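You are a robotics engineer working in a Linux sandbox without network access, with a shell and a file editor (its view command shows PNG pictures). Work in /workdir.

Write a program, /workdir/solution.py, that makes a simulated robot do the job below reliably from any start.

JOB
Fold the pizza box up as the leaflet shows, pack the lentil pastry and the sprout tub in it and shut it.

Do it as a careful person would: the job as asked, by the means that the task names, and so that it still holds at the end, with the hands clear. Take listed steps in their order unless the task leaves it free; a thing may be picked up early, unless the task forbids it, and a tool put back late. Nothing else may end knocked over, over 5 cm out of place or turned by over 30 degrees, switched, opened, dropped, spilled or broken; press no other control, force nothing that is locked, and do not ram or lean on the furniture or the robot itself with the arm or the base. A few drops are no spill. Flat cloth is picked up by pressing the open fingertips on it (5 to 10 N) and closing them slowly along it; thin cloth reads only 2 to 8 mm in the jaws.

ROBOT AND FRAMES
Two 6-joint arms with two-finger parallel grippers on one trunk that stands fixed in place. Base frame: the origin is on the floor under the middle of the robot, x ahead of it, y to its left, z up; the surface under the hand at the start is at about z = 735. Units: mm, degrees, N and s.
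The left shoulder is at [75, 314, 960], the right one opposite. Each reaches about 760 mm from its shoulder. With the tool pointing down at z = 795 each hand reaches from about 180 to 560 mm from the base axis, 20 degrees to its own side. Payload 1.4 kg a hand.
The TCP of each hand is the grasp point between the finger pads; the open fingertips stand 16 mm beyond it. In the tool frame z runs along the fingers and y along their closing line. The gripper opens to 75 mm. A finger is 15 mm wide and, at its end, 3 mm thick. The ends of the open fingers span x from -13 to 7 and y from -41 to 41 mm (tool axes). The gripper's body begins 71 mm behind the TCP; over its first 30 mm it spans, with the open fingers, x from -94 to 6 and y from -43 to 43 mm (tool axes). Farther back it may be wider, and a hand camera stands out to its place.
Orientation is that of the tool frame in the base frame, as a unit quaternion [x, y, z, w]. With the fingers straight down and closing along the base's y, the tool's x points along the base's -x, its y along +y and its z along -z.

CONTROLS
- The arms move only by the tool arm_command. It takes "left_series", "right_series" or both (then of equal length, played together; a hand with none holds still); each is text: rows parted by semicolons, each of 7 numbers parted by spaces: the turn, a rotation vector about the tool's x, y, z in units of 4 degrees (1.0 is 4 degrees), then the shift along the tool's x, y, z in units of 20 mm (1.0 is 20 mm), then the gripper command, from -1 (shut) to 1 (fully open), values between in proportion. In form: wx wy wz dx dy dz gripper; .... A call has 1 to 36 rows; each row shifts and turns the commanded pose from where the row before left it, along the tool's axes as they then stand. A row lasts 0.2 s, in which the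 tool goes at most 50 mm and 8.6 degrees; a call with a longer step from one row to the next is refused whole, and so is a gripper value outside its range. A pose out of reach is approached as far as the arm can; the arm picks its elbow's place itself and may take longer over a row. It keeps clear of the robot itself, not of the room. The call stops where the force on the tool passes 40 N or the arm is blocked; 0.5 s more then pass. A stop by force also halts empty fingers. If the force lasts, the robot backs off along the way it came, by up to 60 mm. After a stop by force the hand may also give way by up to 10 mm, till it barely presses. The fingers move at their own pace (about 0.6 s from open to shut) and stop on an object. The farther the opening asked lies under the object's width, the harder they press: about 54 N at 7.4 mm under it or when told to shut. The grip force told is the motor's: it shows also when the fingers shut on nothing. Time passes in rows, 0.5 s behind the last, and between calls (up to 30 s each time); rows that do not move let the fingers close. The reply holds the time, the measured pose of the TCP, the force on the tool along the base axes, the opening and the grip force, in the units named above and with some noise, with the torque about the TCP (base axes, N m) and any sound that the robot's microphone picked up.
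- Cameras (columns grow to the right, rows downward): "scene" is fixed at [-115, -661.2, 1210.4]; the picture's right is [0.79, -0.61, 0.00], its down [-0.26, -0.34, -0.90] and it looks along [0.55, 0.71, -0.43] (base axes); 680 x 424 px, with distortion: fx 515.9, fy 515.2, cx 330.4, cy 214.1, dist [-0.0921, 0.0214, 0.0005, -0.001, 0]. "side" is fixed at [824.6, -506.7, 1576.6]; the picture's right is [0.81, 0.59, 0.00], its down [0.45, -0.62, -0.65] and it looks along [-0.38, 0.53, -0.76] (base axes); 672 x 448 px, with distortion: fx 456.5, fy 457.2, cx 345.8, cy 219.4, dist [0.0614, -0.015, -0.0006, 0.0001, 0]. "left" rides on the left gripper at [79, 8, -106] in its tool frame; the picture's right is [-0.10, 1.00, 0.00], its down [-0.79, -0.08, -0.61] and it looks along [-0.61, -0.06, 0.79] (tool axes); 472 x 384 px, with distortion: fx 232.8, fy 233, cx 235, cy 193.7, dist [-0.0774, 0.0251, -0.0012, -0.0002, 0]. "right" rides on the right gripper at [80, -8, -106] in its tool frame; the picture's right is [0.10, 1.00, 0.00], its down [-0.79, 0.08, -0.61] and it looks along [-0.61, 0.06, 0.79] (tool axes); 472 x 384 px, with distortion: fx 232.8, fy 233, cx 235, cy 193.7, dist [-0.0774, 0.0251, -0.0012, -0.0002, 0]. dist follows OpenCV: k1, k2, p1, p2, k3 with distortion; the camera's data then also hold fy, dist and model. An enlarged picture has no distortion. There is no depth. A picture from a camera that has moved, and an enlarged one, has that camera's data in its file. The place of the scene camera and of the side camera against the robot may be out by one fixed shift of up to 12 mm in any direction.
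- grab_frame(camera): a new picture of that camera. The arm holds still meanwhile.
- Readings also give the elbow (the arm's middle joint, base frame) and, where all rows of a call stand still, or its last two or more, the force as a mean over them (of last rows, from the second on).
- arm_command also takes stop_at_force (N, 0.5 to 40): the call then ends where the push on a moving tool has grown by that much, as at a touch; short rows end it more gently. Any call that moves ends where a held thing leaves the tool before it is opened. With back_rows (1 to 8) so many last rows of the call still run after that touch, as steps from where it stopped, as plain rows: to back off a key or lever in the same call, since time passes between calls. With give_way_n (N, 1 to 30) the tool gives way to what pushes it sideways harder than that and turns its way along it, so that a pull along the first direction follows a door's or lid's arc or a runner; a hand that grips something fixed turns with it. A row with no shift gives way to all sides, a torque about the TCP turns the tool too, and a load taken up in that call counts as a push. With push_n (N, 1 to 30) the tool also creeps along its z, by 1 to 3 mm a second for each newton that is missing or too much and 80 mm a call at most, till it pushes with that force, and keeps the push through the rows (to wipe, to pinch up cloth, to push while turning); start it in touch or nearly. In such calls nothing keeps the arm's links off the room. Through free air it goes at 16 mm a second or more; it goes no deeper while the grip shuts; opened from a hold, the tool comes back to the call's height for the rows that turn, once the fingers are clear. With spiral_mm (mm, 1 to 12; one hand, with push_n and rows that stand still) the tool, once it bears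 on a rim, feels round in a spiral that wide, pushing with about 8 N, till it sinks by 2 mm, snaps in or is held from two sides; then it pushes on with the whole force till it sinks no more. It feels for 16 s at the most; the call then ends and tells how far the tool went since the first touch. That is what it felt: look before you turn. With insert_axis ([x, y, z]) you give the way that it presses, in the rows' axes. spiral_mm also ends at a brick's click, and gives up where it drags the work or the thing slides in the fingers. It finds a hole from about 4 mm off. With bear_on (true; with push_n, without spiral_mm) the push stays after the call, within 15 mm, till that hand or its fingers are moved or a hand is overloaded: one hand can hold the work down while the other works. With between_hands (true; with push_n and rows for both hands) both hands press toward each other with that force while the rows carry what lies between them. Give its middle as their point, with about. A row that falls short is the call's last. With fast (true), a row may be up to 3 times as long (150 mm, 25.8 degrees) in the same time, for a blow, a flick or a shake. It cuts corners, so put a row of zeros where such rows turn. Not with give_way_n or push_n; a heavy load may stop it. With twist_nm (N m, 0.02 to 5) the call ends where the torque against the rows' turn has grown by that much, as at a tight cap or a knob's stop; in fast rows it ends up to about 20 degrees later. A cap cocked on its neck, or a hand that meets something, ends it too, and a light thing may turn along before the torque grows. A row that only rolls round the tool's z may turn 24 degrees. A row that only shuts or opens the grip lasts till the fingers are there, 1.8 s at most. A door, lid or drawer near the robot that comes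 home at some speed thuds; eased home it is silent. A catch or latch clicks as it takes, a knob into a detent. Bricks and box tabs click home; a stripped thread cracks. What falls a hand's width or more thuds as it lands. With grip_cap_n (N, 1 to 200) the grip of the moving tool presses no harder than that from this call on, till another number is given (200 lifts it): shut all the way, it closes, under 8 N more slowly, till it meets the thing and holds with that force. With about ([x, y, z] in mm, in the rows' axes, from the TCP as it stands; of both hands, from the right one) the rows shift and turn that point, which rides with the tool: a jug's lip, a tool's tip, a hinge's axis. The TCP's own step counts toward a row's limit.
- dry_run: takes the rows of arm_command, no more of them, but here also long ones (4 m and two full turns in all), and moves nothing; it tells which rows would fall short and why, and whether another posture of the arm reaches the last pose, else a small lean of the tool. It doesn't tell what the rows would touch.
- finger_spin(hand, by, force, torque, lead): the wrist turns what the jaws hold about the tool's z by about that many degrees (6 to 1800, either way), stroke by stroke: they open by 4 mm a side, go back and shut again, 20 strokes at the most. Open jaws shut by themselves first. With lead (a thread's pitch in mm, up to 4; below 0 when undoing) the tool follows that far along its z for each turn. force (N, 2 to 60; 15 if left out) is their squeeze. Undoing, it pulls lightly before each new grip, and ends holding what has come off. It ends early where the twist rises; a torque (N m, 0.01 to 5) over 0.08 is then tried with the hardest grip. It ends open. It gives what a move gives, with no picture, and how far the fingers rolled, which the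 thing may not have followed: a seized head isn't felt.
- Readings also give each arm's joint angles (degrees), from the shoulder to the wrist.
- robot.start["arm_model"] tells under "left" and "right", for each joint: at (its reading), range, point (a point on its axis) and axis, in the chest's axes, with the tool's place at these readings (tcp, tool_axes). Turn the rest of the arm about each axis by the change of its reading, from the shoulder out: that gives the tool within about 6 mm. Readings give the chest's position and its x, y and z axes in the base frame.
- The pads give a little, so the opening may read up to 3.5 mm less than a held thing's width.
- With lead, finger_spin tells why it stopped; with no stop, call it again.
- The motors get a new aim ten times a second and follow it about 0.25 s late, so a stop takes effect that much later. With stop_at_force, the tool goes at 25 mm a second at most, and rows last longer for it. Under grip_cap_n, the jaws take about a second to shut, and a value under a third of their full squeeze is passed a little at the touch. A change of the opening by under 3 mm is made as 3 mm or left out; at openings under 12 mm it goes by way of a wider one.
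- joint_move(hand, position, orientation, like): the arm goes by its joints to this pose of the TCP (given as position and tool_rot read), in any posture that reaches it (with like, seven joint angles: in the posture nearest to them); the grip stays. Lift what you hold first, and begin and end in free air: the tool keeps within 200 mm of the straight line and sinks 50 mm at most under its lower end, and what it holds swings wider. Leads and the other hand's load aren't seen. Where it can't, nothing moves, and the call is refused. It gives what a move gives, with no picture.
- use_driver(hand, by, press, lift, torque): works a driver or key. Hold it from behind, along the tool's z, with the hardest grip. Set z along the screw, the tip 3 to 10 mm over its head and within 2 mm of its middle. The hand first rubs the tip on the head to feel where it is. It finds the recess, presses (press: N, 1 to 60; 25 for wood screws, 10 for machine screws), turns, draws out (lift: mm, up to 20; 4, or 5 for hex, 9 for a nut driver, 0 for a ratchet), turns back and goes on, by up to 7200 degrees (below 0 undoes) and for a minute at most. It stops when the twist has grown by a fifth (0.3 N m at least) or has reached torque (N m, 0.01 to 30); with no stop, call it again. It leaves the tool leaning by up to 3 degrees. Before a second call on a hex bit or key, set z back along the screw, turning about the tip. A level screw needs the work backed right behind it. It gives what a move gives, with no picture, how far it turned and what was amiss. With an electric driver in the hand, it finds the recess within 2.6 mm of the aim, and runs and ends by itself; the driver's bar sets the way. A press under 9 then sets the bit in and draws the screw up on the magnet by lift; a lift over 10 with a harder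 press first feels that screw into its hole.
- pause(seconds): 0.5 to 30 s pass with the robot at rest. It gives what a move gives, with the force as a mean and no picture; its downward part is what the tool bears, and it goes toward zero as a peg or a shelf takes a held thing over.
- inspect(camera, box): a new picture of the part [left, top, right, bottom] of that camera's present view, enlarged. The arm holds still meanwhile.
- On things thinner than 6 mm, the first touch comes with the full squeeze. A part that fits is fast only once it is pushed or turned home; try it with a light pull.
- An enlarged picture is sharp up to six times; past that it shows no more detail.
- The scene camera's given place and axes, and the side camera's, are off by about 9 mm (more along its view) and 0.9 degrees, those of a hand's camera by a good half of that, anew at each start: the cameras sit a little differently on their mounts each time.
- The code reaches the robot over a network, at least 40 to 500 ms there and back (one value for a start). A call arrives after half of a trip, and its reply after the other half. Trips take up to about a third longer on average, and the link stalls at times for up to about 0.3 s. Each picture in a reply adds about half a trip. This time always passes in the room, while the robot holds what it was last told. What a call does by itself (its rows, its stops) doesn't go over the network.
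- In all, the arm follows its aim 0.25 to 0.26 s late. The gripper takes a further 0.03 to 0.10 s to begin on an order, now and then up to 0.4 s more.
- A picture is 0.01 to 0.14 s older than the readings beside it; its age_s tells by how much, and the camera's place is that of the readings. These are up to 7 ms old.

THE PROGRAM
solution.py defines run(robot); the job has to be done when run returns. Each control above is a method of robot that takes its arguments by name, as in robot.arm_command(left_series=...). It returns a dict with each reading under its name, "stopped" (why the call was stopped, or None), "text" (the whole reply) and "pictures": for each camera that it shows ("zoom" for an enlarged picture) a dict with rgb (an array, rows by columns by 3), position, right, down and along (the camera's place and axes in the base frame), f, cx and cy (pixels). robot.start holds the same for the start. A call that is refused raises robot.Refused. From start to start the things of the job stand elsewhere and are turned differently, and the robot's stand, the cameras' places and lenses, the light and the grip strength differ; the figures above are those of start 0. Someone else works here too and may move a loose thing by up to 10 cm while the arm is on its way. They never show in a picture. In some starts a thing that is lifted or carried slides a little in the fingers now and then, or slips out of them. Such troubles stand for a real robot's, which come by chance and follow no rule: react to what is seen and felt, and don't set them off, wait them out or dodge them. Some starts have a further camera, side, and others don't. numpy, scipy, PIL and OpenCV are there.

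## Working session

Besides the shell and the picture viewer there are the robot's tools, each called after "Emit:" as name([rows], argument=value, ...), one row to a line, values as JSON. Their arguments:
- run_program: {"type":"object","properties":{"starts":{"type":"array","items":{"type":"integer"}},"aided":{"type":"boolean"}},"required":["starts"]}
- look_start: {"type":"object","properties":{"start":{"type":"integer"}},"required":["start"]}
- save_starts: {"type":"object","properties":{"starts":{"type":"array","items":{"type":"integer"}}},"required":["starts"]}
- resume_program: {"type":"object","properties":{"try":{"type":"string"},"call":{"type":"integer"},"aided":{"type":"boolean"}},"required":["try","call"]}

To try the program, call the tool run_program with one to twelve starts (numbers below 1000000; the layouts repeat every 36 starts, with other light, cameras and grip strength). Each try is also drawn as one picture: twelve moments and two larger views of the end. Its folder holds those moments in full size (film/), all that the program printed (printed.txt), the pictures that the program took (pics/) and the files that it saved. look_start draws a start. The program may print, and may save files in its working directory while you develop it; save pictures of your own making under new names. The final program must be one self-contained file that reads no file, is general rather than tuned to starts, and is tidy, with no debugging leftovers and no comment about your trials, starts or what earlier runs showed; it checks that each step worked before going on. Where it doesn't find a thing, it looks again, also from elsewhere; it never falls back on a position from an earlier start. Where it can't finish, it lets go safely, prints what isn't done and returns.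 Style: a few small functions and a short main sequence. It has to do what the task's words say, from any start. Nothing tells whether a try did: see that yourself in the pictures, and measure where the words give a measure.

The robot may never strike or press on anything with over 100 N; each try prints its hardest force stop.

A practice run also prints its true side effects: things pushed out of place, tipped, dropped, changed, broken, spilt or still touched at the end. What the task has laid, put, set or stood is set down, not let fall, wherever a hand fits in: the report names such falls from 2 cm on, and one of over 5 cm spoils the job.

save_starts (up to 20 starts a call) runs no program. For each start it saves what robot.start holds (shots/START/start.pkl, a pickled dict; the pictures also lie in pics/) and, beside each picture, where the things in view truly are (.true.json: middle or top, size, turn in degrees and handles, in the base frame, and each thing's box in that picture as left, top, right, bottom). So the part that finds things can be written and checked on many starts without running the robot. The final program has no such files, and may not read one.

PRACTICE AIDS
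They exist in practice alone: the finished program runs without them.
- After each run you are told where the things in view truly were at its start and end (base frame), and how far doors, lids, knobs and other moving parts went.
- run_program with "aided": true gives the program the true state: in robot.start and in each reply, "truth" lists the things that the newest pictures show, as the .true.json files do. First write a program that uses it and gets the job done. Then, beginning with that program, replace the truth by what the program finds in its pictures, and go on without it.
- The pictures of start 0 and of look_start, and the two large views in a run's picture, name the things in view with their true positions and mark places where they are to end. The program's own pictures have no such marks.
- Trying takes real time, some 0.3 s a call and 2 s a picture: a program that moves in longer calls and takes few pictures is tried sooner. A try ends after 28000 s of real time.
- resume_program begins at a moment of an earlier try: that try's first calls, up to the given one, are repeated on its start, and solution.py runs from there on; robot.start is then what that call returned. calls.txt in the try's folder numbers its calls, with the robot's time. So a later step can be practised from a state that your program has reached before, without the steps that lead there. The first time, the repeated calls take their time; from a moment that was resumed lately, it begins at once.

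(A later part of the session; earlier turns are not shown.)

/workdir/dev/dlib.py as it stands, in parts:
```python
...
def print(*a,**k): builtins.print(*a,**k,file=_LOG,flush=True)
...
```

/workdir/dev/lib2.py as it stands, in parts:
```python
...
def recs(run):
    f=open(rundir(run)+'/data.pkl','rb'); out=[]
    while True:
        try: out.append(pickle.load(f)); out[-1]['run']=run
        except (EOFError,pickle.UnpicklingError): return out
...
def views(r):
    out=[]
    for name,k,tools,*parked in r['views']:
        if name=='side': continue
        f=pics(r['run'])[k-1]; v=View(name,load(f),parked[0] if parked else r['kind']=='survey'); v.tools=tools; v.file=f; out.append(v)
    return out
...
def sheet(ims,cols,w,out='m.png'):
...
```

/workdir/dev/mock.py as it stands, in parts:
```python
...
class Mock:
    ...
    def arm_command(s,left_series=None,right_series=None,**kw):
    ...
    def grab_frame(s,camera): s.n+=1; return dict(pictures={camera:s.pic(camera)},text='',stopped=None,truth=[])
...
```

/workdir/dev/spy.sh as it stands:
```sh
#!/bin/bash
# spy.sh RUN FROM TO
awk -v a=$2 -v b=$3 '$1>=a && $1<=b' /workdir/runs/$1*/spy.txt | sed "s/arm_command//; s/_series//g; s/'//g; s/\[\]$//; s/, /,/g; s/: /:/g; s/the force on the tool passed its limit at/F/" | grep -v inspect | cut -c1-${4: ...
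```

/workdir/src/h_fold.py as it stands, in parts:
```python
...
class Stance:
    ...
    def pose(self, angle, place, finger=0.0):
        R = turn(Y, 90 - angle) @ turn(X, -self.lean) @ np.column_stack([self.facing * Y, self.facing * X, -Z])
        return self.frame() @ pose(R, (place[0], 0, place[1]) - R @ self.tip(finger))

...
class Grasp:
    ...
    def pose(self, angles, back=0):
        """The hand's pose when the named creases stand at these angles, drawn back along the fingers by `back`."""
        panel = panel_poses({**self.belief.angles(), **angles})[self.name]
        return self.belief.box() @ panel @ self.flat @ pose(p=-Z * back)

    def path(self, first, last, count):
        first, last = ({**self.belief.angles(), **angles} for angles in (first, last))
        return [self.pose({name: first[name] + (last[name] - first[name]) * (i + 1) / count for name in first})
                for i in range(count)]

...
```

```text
truly, at the end (base frame, mm): pizza box middle [373.0, -46.0, 736.0], turned 180.0 degrees; lentil pastry middle [336.0, -54.0, 752.0], turned -90.0 degrees; pizza box inside top [373.0, -47.0, 738.0], turned 180.0 degrees; sprout tub middle [410.0, -32.0, 755.0], turned -123.0 degrees; pizza box wall top middle [373.0, 43.0, 785.0], turned to 87.0 degrees (shut 90.0, open 0.0); pizza box front wall middle [373.0, 46.0, 761.0], turned to 89.4 degrees (shut 90.0, open 0.0); pizza box inner wall middle [373.0, 39.0, 761.0], turned to 92.1 degrees (shut 90.0, open 0.0); pizza box right front ear middle [315.0, 43.0, 761.0], turned to 89.6 degrees (shut 90.0, open 0.0); pizza box lid flap middle [373.0, 35.0, 764.0], turned to 86.6 degrees (shut 90.0, open 0.0); pizza box back wall middle [372.0, -138.0, 761.0], turned to 87.4 degrees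 (shut 90.0, open 0.0); pizza box left front ear middle [430.0, 43.0, 761.0], turned to 89.6 degrees (shut 90.0, open 0.0); pizza box right back ear middle [313.0, -134.0, 761.0], turned to 89.5 degrees (shut 90.0, open 0.0); pizza box left back ear middle [432.0, -134.0, 761.0], turned to 89.4 degrees (shut 90.0, open 0.0); pizza box lid middle [373.0, -53.0, 784.0], turned to 93.0 degrees (shut 90.0, open 0.0); pizza box right lid wing middle [291.0, -50.0, 765.0], turned to 90.0 degrees (shut 90.0, open 0.0); pizza box right side middle [286.0, -46.0, 761.0], turned to 89.3 degrees (shut 90.0, open 0.0)
truly, parts that move: pizza box right side turns from 90 (shut) to 0 (open) degrees: 0 at the start, 0 to 141.2 on the way, 89.3 at the end; pizza box right back ear turns from 90 (shut) to 0 (open) degrees: 0 at the start, -13.8 to 160.9 on the way, 89.5 at the end; pizza box inner wall turns from 90 (shut) to 0 (open) degrees: 0 at the start, 0 to 110.2 on the way, 92.1 at the end; pizza box right front ear turns from 90 (shut) to 0 (open) degrees: -0 at the start, -13.8 to 137.9 on the way, 89.6 at the end; pizza box back wall turns from 90 (shut) to 0 (open) degrees: -0 at the start, -2.9 to 90.5 on the way, 87.4 at the end; pizza box wall top turns from 90 (shut) to 0 (open) degrees: -0 at the start, -0.3 to 98.6 on the way, 87 at the end; pizza box front wall turns from 90 (shut) to 0 (open) degrees: -0 at the start, -0.6 to 90.7 on the way, 89.4 at the end; pizza box left side turns from 90 (shut) to 0 (open) degrees: 0 at the start, 0 to 151.2 on the way, 89.3 at the end
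```

```bash
cd /workdir && grep -v ' q[0-9]' runs/092_start2785/log.txt | cut -c1-130 | head -24; grep -n "move_food pastry" runs/092_start2785/spy.txt | cut -d: -f1 | tr '\n' ' ' | cut -c1-330; python3 - <<'EOF'
import sys; sys.path.insert(0,'/workdir/dev')
from lib2 import *
R=[r for r in recs('092_start2785') if r['kind']=='food' and 'pastry' in r['food']]
for r in R[:16]: print(r['call'],r['tag'],r['found'],'cam',views(r)[0].pose[:3,3])
sheet([views(r)[0].rgb for r in R[:12]],4,300)
EOF
```

```text
cal 78 off [0,-0,-0] 
edge 252.0
  # 56 stopped in row 5 (left hand): the force on the tool changed by as much as was asked; the commanded pose now lies on the row
cal 70 off [0,-0,-0] 
  # 493 heard: click, click
move_food: the fingers did not get the lentil pastry
move_food: the fingers did not get the lentil pastry
move_food: the fingers did not get the lentil pastry
move_food: the fingers did not get the lentil pastry
move_food: the fingers did not get the lentil pastry
move_food: the fingers did not get the lentil pastry
pack_food: the lentil pastry is not in the box
move_food: the fingers did not get the lentil pastry
move_food: the fingers did not get the lentil pastry
move_food: the fingers did not get the lentil pastry
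move_food: the fingers did not get the lentil pastry
move_food: the fingers did not get the lentil pastry
move_food: the fingers did not get the lentil pastry
pack_food: the lentil pastry is not in the box
STOPPED
76 77 78 79 80 81 82 83 84 85 86 87 88 89 90 91 92 93 94 640 641 642 643 644 645 646 647 648 649 650 651 652 653 654 655 656 657 658 659 660 661 662 663 664 665 666 667 668 669 670 671 672 673 674 675 676 677 678 679 680 681 682 683 684 685 686 687 688 689 690 691 692 693 694 695 696 697 698 699 700 701 702 703 704 705 706 707 7
32 get_ready [340.9  42.5 -66. ] cam [ 261.3  272.5 1106.9]
71 move_food ut tub [615.6 376.3   0. ] cam [429.2 246.5 903. ]
75 move_food ut tub [343.7  41.6 -66. ] cam [ 286.5  249.5 1104.2]
79 move_food pastry [345.2  34.9 -66. ] cam [323.4 120.3 936. ]
81 move_food pastry [344.8  34.1 -66. ] cam [325.2 114.1 898.7]
88 move_food pastry [345.6  33.3 -66. ] cam [324.7 112.1 906.4]
94 move_food pastry [345.4 249.3 -87. ] cam [361.5 323.1 928.2]
635 pack_food [380.3  64.    3. ] cam [ 279.6  291.7 1057.9]
639 pack_food [345.6 245.  -87. ] cam [ 290.7  247.7 1106.1]
642 move_food pastry [344.6 249.6 -87. ] cam [355.2 328.3 935.1]
644 move_food pastry [343.7 244.3 -87. ] cam [354.9 334.3 896.6]
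655 move_food pastry [380.1  64.6   3. ] cam [ 279.   291.4 1061. ]
658 move_food pastry [345.1 242.5 -87. ] cam [ 291.9  246.5 1105.8]
662 move_food pastry [345. 251. -87.] cam [353.7 327.4 934.6]
664 move_food pastry [344.1 245.6 -87. ] cam [354.9 336.  896.6]
676 move_food pastry [381.1  64.7   3. ] cam [ 278.8  291.5 1062.2]
```

View /workdir/dev/m.png

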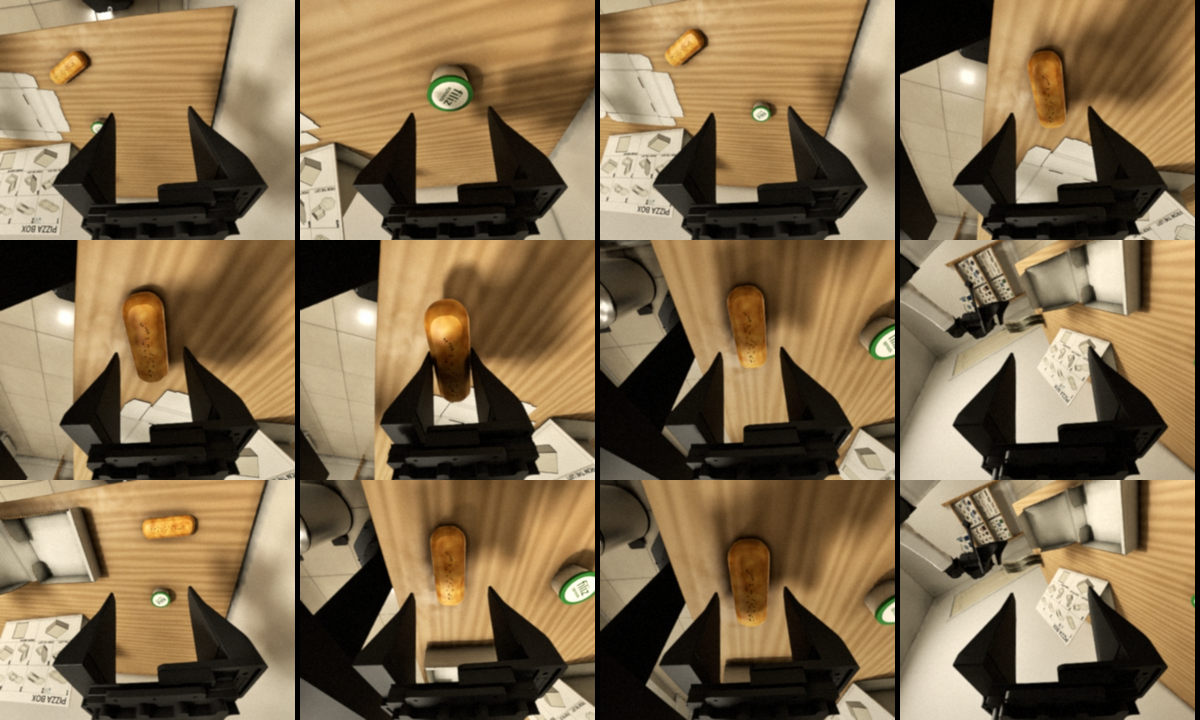

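```bash
cd /workdir && dev/spy.sh 092_start2785 80 93 170; echo; dev/spy.sh 092_start2785 643 650 170; grep "grip_cap_n': 4}" runs/092_start2785/spy.txt | grep move_food | sed 's/.*\], //' | cut -c1-8 | tr '\n' ' '; echo; echo all runs; grep -h "move_food pastry.*grip_cap_n': 4}" runs/0{77,81,82,85,90,91,92}*/spy.txt | sed 's/.*\], //; s/).*//' | sort -n | uniq -c | awk '{printf "%s:%s ",$2,$1}'
```

```text
80 move_food pastry  {left:4} 133.3 [(l,[350.0,34.3,794.1],[1.8,-0.1,2.2],65.5)] 
81 move_food pastry grab_frame {camera:left} None [] 
82 move_food pastry  {left:1} 135.7 [(l,[349.3,34.2,793.4],[-1.7,1.1,0.5],65.5)] 
83 move_food pastry  {left:11,stop_at_force:6} 138.9 [(l,[349.1,33.2,761.3],[-2.1,1.9,0.8],65.5)] 
84 move_food pastry  {left:1} 140.1 [(l,[349.1,33.2,761.4],[-1.2,1.6,0.8],65.5)] 
85 move_food pastry  {left:9,grip_cap_n:4} 144.6 [(l,[349.7,33.2,761.1],[0.5,0.1,0.4],38.6)] 
86 move_food pastry  {left:5} 146.6 [(l,[349.5,32.7,802.1],[4.4,-4.1,-2.6],38.6)] 
87 move_food pastry  {left:1} 147.8 [(l,[349.6,32.5,801.7],[1.1,-1.2,-1.5],38.6)] 
88 move_food pastry grab_frame {camera:left} None [] 
89 move_food pastry  {left:16} 153.1 [(l,[352.8,243.6,802.0],[3.9,-2.4,-2.7],38.6)] 
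90 move_food pastry  {left:1} 154.3 [(l,[352.7,243.5,802.1],[1.1,-0.5,-1.1],38.6)] 
91 move_food pastry  {left:7} 156.8 [(l,[353.2,242.6,761.6],[0.4,0.8,0.8],38.6)] 
92 move_food pastry  {left:1} 158.0 [(l,[353.1,242.6,761.6],[-0.2,0.2,0.1],38.6)] 
93 move_food pastry  {left:6,grip_cap_n:200} 160.2 [(l,[353.8,242.1,821.7],[0.2,-0.7,-2.0],58.6)] 

643 move_food pastry  {left:4} 1345.0 [(l,[353.3,251.7,791.1],[-0.6,-0.4,1.5],65.8)] 
644 move_food pastry grab_frame {camera:left} None [] 
645 move_food pastry  {left:1} 1347.4 [(l,[351.7,246.6,790.7],[1.4,0.6,-0.9],65.8)] 
646 move_food pastry  {left:11,stop_at_force:6} 1350.6 [(l,[352.6,247.2,759.8],[0.3,-0.3,1.2],65.8)] 
647 move_food pastry  {left:1} 1351.8 [(l,[352.5,247.2,759.8],[0.2,-0.5,0.7],65.8)] 
648 move_food pastry  {left:9,grip_cap_n:4} 1356.9 [(l,[353.0,247.4,759.4],[0.0,0.1,0.3],30.2)] 
649 move_food pastry  {left:6,grip_cap_n:200} 1359.1 [(l,[351.5,247.2,818.1],[0.5,0.4,-3.3],49.6)] 
650 move_food pastry  {left:6} 1361.3 [(l,[349.2,247.4,971.0],[1.3,2.1,-2.2],49.6)] 
38.6)] [ 30.2)] [ 31.6)] [ 31.6)] [ 31.6)] [ 31.6)] [ 31.9)] [ 31.6)] [ 31.6)] [ 31.6)] [ 31.6)] [ 31.6)] [ 31.6)] [ 
all runs
0.4:1 12.9:1 16.5:1 21.3:1 24.1:1 30.2:1 31.6:10 31.9:1 33.3:1 34.3:1 34.4:1 34.7:1 35.0:4 35.1:1 35.2:1 35.3:2 35.4:6 35.6:6 35.7:5 35.8:19 35.9:10 36.0:6 36.1:1 36.2:4 36.3:5 36.4:7 36.5:2 36.6:2 36.7:3 36.9:1 37.5:2 37.6:2 37.7:5 37.8:11 37.9:1 38.0:2 38.1:1 38.4:1 38.5:2 38.6:2 38.7:1 39.0:2 39.2:1 
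```

```bash
cd /workdir && cat > solution.py <<'EOF'
def run(robot):
    out=[]
    for w in (54,50,47,44,41,38,35,32,65):
        r=robot.arm_command(left_series=';'.join(['0 0 0 0 0 0 %f'%(2*w/75-1)]*4))
        out.append((w,r['left_opening'],r['left_grasp_force']))
    print(out)
    r=robot.grab_frame(camera='left'); print([t for t in r['truth'] if 'pastry' in t['name']])
EOF
```

```text
(no output)
```

Emit:
resume_program(try="092_start2785", call=647, aided=true)

```text
start 2785: the program ran to its end; ended at 1369 s after 10 calls; force stops 0; side effects: lentil pie broken; picture: runs/093_start2785/film.png
truly, at the start (base frame, mm): pizza box middle [473.0, -244.0, 736.0], turned 174.0 degrees; lentil pastry middle [352.0, 35.0, 749.0], turned -63.0 degrees; pizza box inside top [473.0, -246.0, 738.0], turned 174.0 degrees; sprout tub middle [543.0, 70.0, 752.0], turned -60.0 degrees; pizza box right back ear middle [351.0, -347.0, 736.0], turned to 0.0 degrees (shut 90.0, open 0.0); pizza box right side middle [363.0, -233.0, 736.0], turned to 0.0 degrees (shut 90.0, open 0.0); pizza box back wall middle [461.0, -359.0, 736.0], turned to -0.0 degrees (shut 90.0, open 0.0); pizza box right lid wing middle [349.0, -462.0, 736.0], turned to 0.0 degrees (shut 90.0, open 0.0); pizza box lid middle [450.0, -469.0, 736.0], turned to 0.0 degrees (shut 90.0, open 0.0); pizza box left back ear middle [571.0, -370.0, 736.0], turned to 0.0 degrees (shut 90.0, open 0.0); pizza box right front ear middle [375.0, -116.0, 736.0], turned to -0.0 degrees (shut 90.0, open 0.0); pizza box left side middle [583.0, -256.0, 736.0], turned to 0.0 degrees (shut 90.0, open 0.0); pizza box front wall middle [485.0, -129.0, 736.0], turned to -0.0 degrees (shut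 90.0, open 0.0); pizza box wall top middle [488.0, -102.0, 736.0], turned to -0.0 degrees (shut 90.0, open 0.0); pizza box left lid wing middle [549.0, -483.0, 736.0], turned to 0.0 degrees (shut 90.0, open 0.0); pizza box inner wall middle [491.0, -75.0, 736.0], turned to 0.0 degrees (shut 90.0, open 0.0)
truly, at the end (base frame, mm): pizza box middle [380.0, -51.0, 736.0], turned 180.0 degrees; lentil pastry middle [354.0, 241.0, 750.0], turned -87.0 degrees; pizza box inside top [380.0, -53.0, 738.0], turned 180.0 degrees; sprout tub middle [544.0, 215.0, 752.0], turned -46.0 degrees; pizza box lid flap middle [379.0, -317.0, 887.0], turned to 64.2 degrees (shut 90.0, open 0.0); pizza box right lid wing middle [298.0, -242.0, 834.0], turned to 90.6 degrees (shut 90.0, open 0.0); pizza box lid middle [379.0, -251.0, 817.0], turned to -0.3 degrees (shut 90.0, open 0.0); pizza box front wall middle [381.0, 41.0, 761.0], turned to 89.4 degrees (shut 90.0, open 0.0); pizza box right front ear middle [323.0, 38.0, 761.0], turned to 89.6 degrees (shut 90.0, open 0.0); pizza box left lid wing middle [461.0, -243.0, 834.0], turned to 90.3 degrees (shut 90.0, open 0.0); pizza box wall top middle [381.0, 38.0, 785.0], turned to 87.4 degrees (shut 90.0, open 0.0); pizza box inner wall middle [381.0, 34.0, 761.0], turned to 91.7 degrees (shut 90.0, open 0.0); pizza box left front ear middle [438.0, 37.0, 761.0], turned to 89.6 degrees (shut 90.0, open 0.0); pizza box back wall middle [380.0, -162.0, 751.0], turned to 36.7 degrees (shut 90.0, open 0.0); pizza box right side middle [294.0, -51.0, 761.0], turned to 89.7 degrees (shut 90.0, open 0.0); pizza box right back ear middle [320.0, -139.0, 761.0], turned to 90.0 degrees (shut 90.0, open 0.0)
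truly, parts that move: pizza box right back ear turns from 90 (shut) to 0 (open) degrees: 0 at the start, -37.8 to 160.3 on the way, 90 at the end; pizza box right side turns from 90 (shut) to 0 (open) degrees: 0 at the start, 0 to 149.1 on the way, 89.7 at the end; pizza box back wall turns from 90 (shut) to 0 (open) degrees: -0 at the start, -1.9 to 90.5 on the way, 36.7 at the end; pizza box right lid wing turns from 90 (shut) to 0 (open) degrees: 0 at the start, 0 to 158.8 on the way, 90.6 at the end; pizza box lid turns from 90 (shut) to 0 (open) degrees: 0 at the start, -2.2 to 13.7 on the way, -0.3 at the end; pizza box left back ear turns from 90 (shut) to 0 (open) degrees: 0 at the start, -43.2 to 159.5 on the way, 90.3 at the end; pizza box right front ear turns from 90 (shut) to 0 (open) degrees: -0 at the start, -37.9 to 138 on the way, 89.6 at the end; pizza box left side turns from 90 (shut) to 0 (open) degrees: 0 at the start, 0 to 150.4 on the way, 89.8 at the end
[(54, 53.9, 0.1), (50, 49.9, 0.1), (47, 47.0, 0.1), (44, 44.1, 0.4), (41, 39.4, 2.5), (38, 31.0, 15.0), (35, 34.2, 2.9), (32, 31.6, 2.8), (65, 65.0, 0.0)]
[{'name': 'lentil pastry', 'centre': [354.0, 241.0, 750.0], 'size': [116.0, 44.0, 29.0], 'yaw': -87.0, 'tilt': 0, 'foot_top_z': [735.0, 764.0]}]
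```

```bash
cd /workdir && cat > solution.py <<'EOF'
def run(robot):
    def g(w,n=4,**k):
        r=robot.arm_command(left_series=';'.join(['0 0 0 0 0 0 %f'%(2*w/75-1)]*n),**k)
        return '%.1f/%.1f'%(r['left_opening'],r['left_grasp_force'])
    S={'S3':lambda:[g(46),g(41),g(0,9,grip_cap_n=4)],
       'S4':lambda:[g(46),g(0,9,grip_cap_n=1),g(0,9,grip_cap_n=4)],
       'S2':lambda:[g(46),g(38,9,grip_cap_n=4)],
       'S1':lambda:[g(46),g(0,9,grip_cap_n=4)],
       'S0':lambda:[g(0,9,grip_cap_n=4)]}
    for k,f in S.items():
        out=[]
        for i in range(5):
            out.append(' '.join(f()[(k!='S0'):])); g(66,grip_cap_n=200)
        print(k,' | '.join(out))
EOF
```

```text
(no output)
```

Emit:
resume_program(try="092_start2785", call=647)

```text
start 2785: the program ran to its end; ended at 1548 s after 80 calls; force stops 0; side effects: none; picture: runs/094_start2785/film.png
truly, at the start (base frame, mm): pizza box middle [473.0, -244.0, 736.0], turned 174.0 degrees; lentil pastry middle [352.0, 35.0, 749.0], turned -63.0 degrees; pizza box inside top [473.0, -246.0, 738.0], turned 174.0 degrees; sprout tub middle [543.0, 70.0, 752.0], turned -60.0 degrees; pizza box right back ear middle [351.0, -347.0, 736.0], turned to 0.0 degrees (shut 90.0, open 0.0); pizza box right side middle [363.0, -233.0, 736.0], turned to 0.0 degrees (shut 90.0, open 0.0); pizza box back wall middle [461.0, -359.0, 736.0], turned to -0.0 degrees (shut 90.0, open 0.0); pizza box right lid wing middle [349.0, -462.0, 736.0], turned to 0.0 degrees (shut 90.0, open 0.0); pizza box lid middle [450.0, -469.0, 736.0], turned to 0.0 degrees (shut 90.0, open 0.0); pizza box left back ear middle [571.0, -370.0, 736.0], turned to 0.0 degrees (shut 90.0, open 0.0);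 pizza box right front ear middle [375.0, -116.0, 736.0], turned to -0.0 degrees (shut 90.0, open 0.0); pizza box left side middle [583.0, -256.0, 736.0], turned to 0.0 degrees (shut 90.0, open 0.0); pizza box front wall middle [485.0, -129.0, 736.0], turned to -0.0 degrees (shut 90.0, open 0.0); pizza box wall top middle [488.0, -102.0, 736.0], turned to -0.0 degrees (shut 90.0, open 0.0); pizza box left lid wing middle [549.0, -483.0, 736.0], turned to 0.0 degrees (shut 90.0, open 0.0); pizza box inner wall middle [491.0, -75.0, 736.0], turned to 0.0 degrees (shut 90.0, open 0.0)
truly, at the end (base frame, mm): pizza box middle [380.0, -51.0, 736.0], turned 180.0 degrees; lentil pastry middle [355.0, 239.0, 750.0], turned -87.0 degrees; pizza box inside top [380.0, -53.0, 738.0], turned 180.0 degrees; sprout tub middle [544.0, 215.0, 752.0], turned -46.0 degrees; pizza box lid flap middle [379.0, -317.0, 887.0], turned to 64.2 degrees (shut 90.0, open 0.0); pizza box right lid wing middle [298.0, -242.0, 834.0], turned to 90.6 degrees (shut 90.0, open 0.0); pizza box lid middle [379.0, -251.0, 817.0], turned to -0.3 degrees (shut 90.0, open 0.0); pizza box front wall middle [381.0, 41.0, 761.0], turned to 89.4 degrees (shut 90.0, open 0.0); pizza box left lid wing middle [461.0, -243.0, 834.0], turned to 90.3 degrees (shut 90.0, open 0.0); pizza box wall top middle [381.0, 38.0, 785.0], turned to 87.4 degrees (shut 90.0, open 0.0); pizza box inner wall middle [381.0, 34.0, 761.0], turned to 91.7 degrees (shut 90.0, open 0.0); pizza box back wall middle [380.0, -162.0, 751.0], turned to 36.7 degrees (shut 90.0, open 0.0); pizza box right side middle [294.0, -51.0, 761.0], turned to 89.7 degrees (shut 90.0, open 0.0); pizza box right back ear middle [320.0, -139.0, 761.0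], turned to 90.0 degrees (shut 90.0, open 0.0); pizza box left back ear middle [439.0, -139.0, 761.0], turned to 90.3 degrees (shut 90.0, open 0.0); pizza box left side middle [467.0, -51.0, 761.0], turned to 89.8 degrees (shut 90.0, open 0.0)
truly, parts that move: pizza box right back ear turns from 90 (shut) to 0 (open) degrees: 0 at the start, 0 to 90 on the way, 90 at the end; pizza box right side turns from 90 (shut) to 0 (open) degrees: 0 at the start, 0 to 89.7 on the way, 89.7 at the end; pizza box back wall turns from 90 (shut) to 0 (open) degrees: -0 at the start, -0 to 36.7 on the way, 36.7 at the end; pizza box right lid wing turns from 90 (shut) to 0 (open) degrees: 0 at the start, 0 to 90.6 on the way, 90.6 at the end; pizza box lid turns from 90 (shut) to 0 (open) degrees: 0 at the start, -0.3 to 0 on the way, -0.3 at the end; pizza box left back ear turns from 90 (shut) to 0 (open) degrees: 0 at the start, 0 to 90.3 on the way, 90.3 at the end; pizza box right front ear turns from 90 (shut) to 0 (open) degrees: -0 at the start, -0 to -0 on the way, -0 at the end; pizza box left side turns from 90 (shut) to 0 (open) degrees: 0 at the start, 0 to 89.8 on the way, 89.8 at the end
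S3 40.0/1.6 35.7/6.3 | 40.9/1.3 36.5/4.3 | 40.9/1.4 36.0/5.1 | 40.9/0.4 36.0/3.6 | 40.9/0.4 35.7/3.6
S4 40.0/0.4 34.2/6.3 | 39.4/0.9 34.8/5.0 | 39.1/1.2 35.7/4.1 | 39.1/0.9 34.2/5.9 | 39.4/0.9 35.7/3.7
S2 37.7/2.5 | 37.4/2.3 | 37.1/2.9 | 37.1/2.4 | 36.8/2.3
S1 36.8/2.4 | 36.8/2.9 | 36.8/1.8 | 36.8/2.1 | 36.8/3.1
S0 35.1/4.9 | 35.4/5.0 | 36.5/3.4 | 36.5/3.1 | 35.1/4.5
```

```bash
cd /workdir && cat > solution.py <<'EOF'
def run(robot):
    def g(w,n=4,**k):
        r=robot.arm_command(left_series=';'.join(['0 0 0 0 0 0 %f'%(2*w/75-1)]*n),**k)
        return '%.1f/%.0f'%(r['left_opening'],10*r['left_grasp_force'])
    S={'46,38,c4':lambda:[g(46),g(38,9,grip_cap_n=4)],
       '46,38,c5.5':lambda:[g(46),g(38,9,grip_cap_n=5.5)],
       '38,c5':lambda:[g(38,9,grip_cap_n=5)],
       '46,0,c5':lambda:[g(46),g(0,9,grip_cap_n=5)],
       'S0':lambda:[g(0,9,grip_cap_n=4)]}
    for k,f in S.items():
        out=[]
        for i in range(24):
            out.append(f()[-1]); g(66,grip_cap_n=200)
        print(k,' '.join(out))
EOF
```

```text
(no output)
```

Emit:
resume_program(try="092_start2785", call=647)

```text
start 2785: the program ran to its end; ended at 2163 s after 312 calls; force stops 0; side effects: lentil pie broken; picture: runs/095_start2785/film.png
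truly, at the start (base frame, mm): pizza box middle [473.0, -244.0, 736.0], turned 174.0 degrees; lentil pastry middle [352.0, 35.0, 749.0], turned -63.0 degrees; pizza box inside top [473.0, -246.0, 738.0], turned 174.0 degrees; sprout tub middle [543.0, 70.0, 752.0], turned -60.0 degrees; pizza box right back ear middle [351.0, -347.0, 736.0], turned to 0.0 degrees (shut 90.0, open 0.0); pizza box right side middle [363.0, -233.0, 736.0], turned to 0.0 degrees (shut 90.0, open 0.0); pizza box back wall middle [461.0, -359.0, 736.0], turned to -0.0 degrees (shut 90.0, open 0.0); pizza box right lid wing middle [349.0, -462.0, 736.0], turned to 0.0 degrees (shut 90.0, open 0.0); pizza box lid middle [450.0, -469.0, 736.0], turned to 0.0 degrees (shut 90.0, open 0.0); pizza box left back ear middle [571.0, -370.0, 736.0], turned to 0.0 degrees (shut 90.0, open 0.0); pizza box right front ear middle [375.0, -116.0, 736.0], turned to -0.0 degrees (shut 90.0, open 0.0); pizza box left side middle [583.0, -256.0, 736.0], turned to 0.0 degrees (shut 90.0, open 0.0); pizza box front wall middle [485.0, -129.0, 736.0], turned to -0.0 degrees (shut 90.0, open 0.0); pizza box wall top middle [488.0, -102.0, 736.0], turned to -0.0 degrees (shut 90.0, open 0.0); pizza box left lid wing middle [549.0, -483.0, 736.0], turned to 0.0 degrees (shut 90.0, open 0.0); pizza box inner wall middle [491.0, -75.0, 736.0], turned to 0.0 degrees (shut 90.0, open 0.0)
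truly, at the end (base frame, mm): pizza box middle [380.0, -51.0, 736.0], turned 180.0 degrees; lentil pastry middle [354.0, 225.0, 749.0], turned -87.0 degrees; pizza box inside top [380.0, -53.0, 738.0], turned 180.0 degrees; sprout tub middle [544.0, 215.0, 752.0], turned -46.0 degrees; pizza box lid flap middle [379.0, -317.0, 887.0], turned to 64.2 degrees (shut 90.0, open 0.0); pizza box right lid wing middle [298.0, -242.0, 834.0], turned to 90.6 degrees (shut 90.0, open 0.0); pizza box lid middle [379.0, -251.0, 817.0], turned to -0.3 degrees (shut 90.0, open 0.0); pizza box front wall middle [381.0, 41.0, 761.0], turned to 89.4 degrees (shut 90.0, open 0.0); pizza box left lid wing middle [461.0, -243.0, 834.0], turned to 90.3 degrees (shut 90.0, open 0.0); pizza box wall top middle [381.0, 38.0, 785.0], turned to 87.4 degrees (shut 90.0, open 0.0); pizza box inner wall middle [381.0, 34.0, 761.0], turned to 91.7 degrees (shut 90.0, open 0.0); pizza box back wall middle [380.0, -162.0, 751.0], turned to 36.7 degrees (shut 90.0, open 0.0); pizza box right back ear middle [320.0, -139.0, 761.0], turned to 90.0 degrees (shut 90.0, open 0.0); pizza box right side middle [294.0, -51.0, 761.0], turned to 89.7 degrees (shut 90.0, open 0.0); pizza box left back ear middle [439.0, -139.0, 761.0], turned to 90.3 degrees (shut 90.0, open 0.0); pizza box left side middle [467.0, -51.0, 761.0], turned to 89.8 degrees (shut 90.0, open 0.0)
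truly, parts that move: pizza box right back ear turns from 90 (shut) to 0 (open) degrees: 0 at the start, 0 to 90 on the way, 90 at the end; pizza box right side turns from 90 (shut) to 0 (open) degrees: 0 at the start, 0 to 89.7 on the way, 89.7 at the end; pizza box back wall turns from 90 (shut) to 0 (open) degrees: -0 at the start, -0 to 36.7 on the way, 36.7 at the end; pizza box right lid wing turns from 90 (shut) to 0 (open) degrees: 0 at the start, 0 to 90.6 on the way, 90.6 at the end; pizza box lid turns from 90 (shut) to 0 (open) degrees: 0 at the start, -0.3 to 0 on the way, -0.3 at the end; pizza box left back ear turns from 90 (shut) to 0 (open) degrees: 0 at the start, 0 to 90.3 on the way, 90.3 at the end; pizza box right front ear turns from 90 (shut) to 0 (open) degrees: -0 at the start, -0 to -0 on the way, -0 at the end; pizza box left side turns from 90 (shut) to 0 (open) degrees: 0 at the start, 0 to 89.8 on the way, 89.8 at the end
46,38,c4 36.2/48 35.7/56 38.6/26 36.0/53 37.1/35 35.7/62 38.6/23 36.0/53 38.3/31 35.7/62 38.6/32 36.0/55 36.2/49 38.3/25 35.7/55 36.0/47 38.3/28 35.7/50 36.2/53 35.7/54 38.0/34 38.0/34 38.3/29 38.3/26
46,38,c5.5 37.7/30 37.1/38 37.4/37 36.8/40 37.1/34 36.5/45 36.8/41 37.1/36 36.5/42 37.1/31 38.3/25 38.3/28 36.8/42 38.0/35 37.1/41 37.7/33 38.0/29 36.5/46 37.7/31 37.1/33 37.7/40 37.1/43 37.7/31 37.1/38
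38,c5 35.7/58 37.1/41 38.3/36 36.8/44 35.7/66 37.1/43 38.0/4 38.0/8 38.3/10 38.3/9 38.3/1 36.8/20 38.0/8 36.8/4 38.0/4 38.0/4 38.0/6 38.3/3 38.3/2 37.7/11 37.7/8 38.0/2 38.0/4 36.5/8
46,0,c5 32.8/48 33.1/38 31.6/73 32.8/49 31.9/63 31.9/71 28.4/75 30.2/48 30.2/46 30.2/44 30.4/46 30.4/41 30.4/49 30.4/48 30.4/41 29.3/69 30.4/44 29.3/65 30.4/46 30.4/43 30.4/43 30.4/47 30.4/48 30.4/47
S0 30.4/36 27.3/93 30.2/24 27.8/62 27.3/82 29.0/41 29.0/45 27.8/64 29.0/45 29.0/43 29.0/47 27.8/64 28.7/43 25.8/85 27.0/62 26.7/64 27.0/55 27.3/57 27.0/64 27.3/51 27.3/52 27.5/48 27.0/53 27.3/51
```

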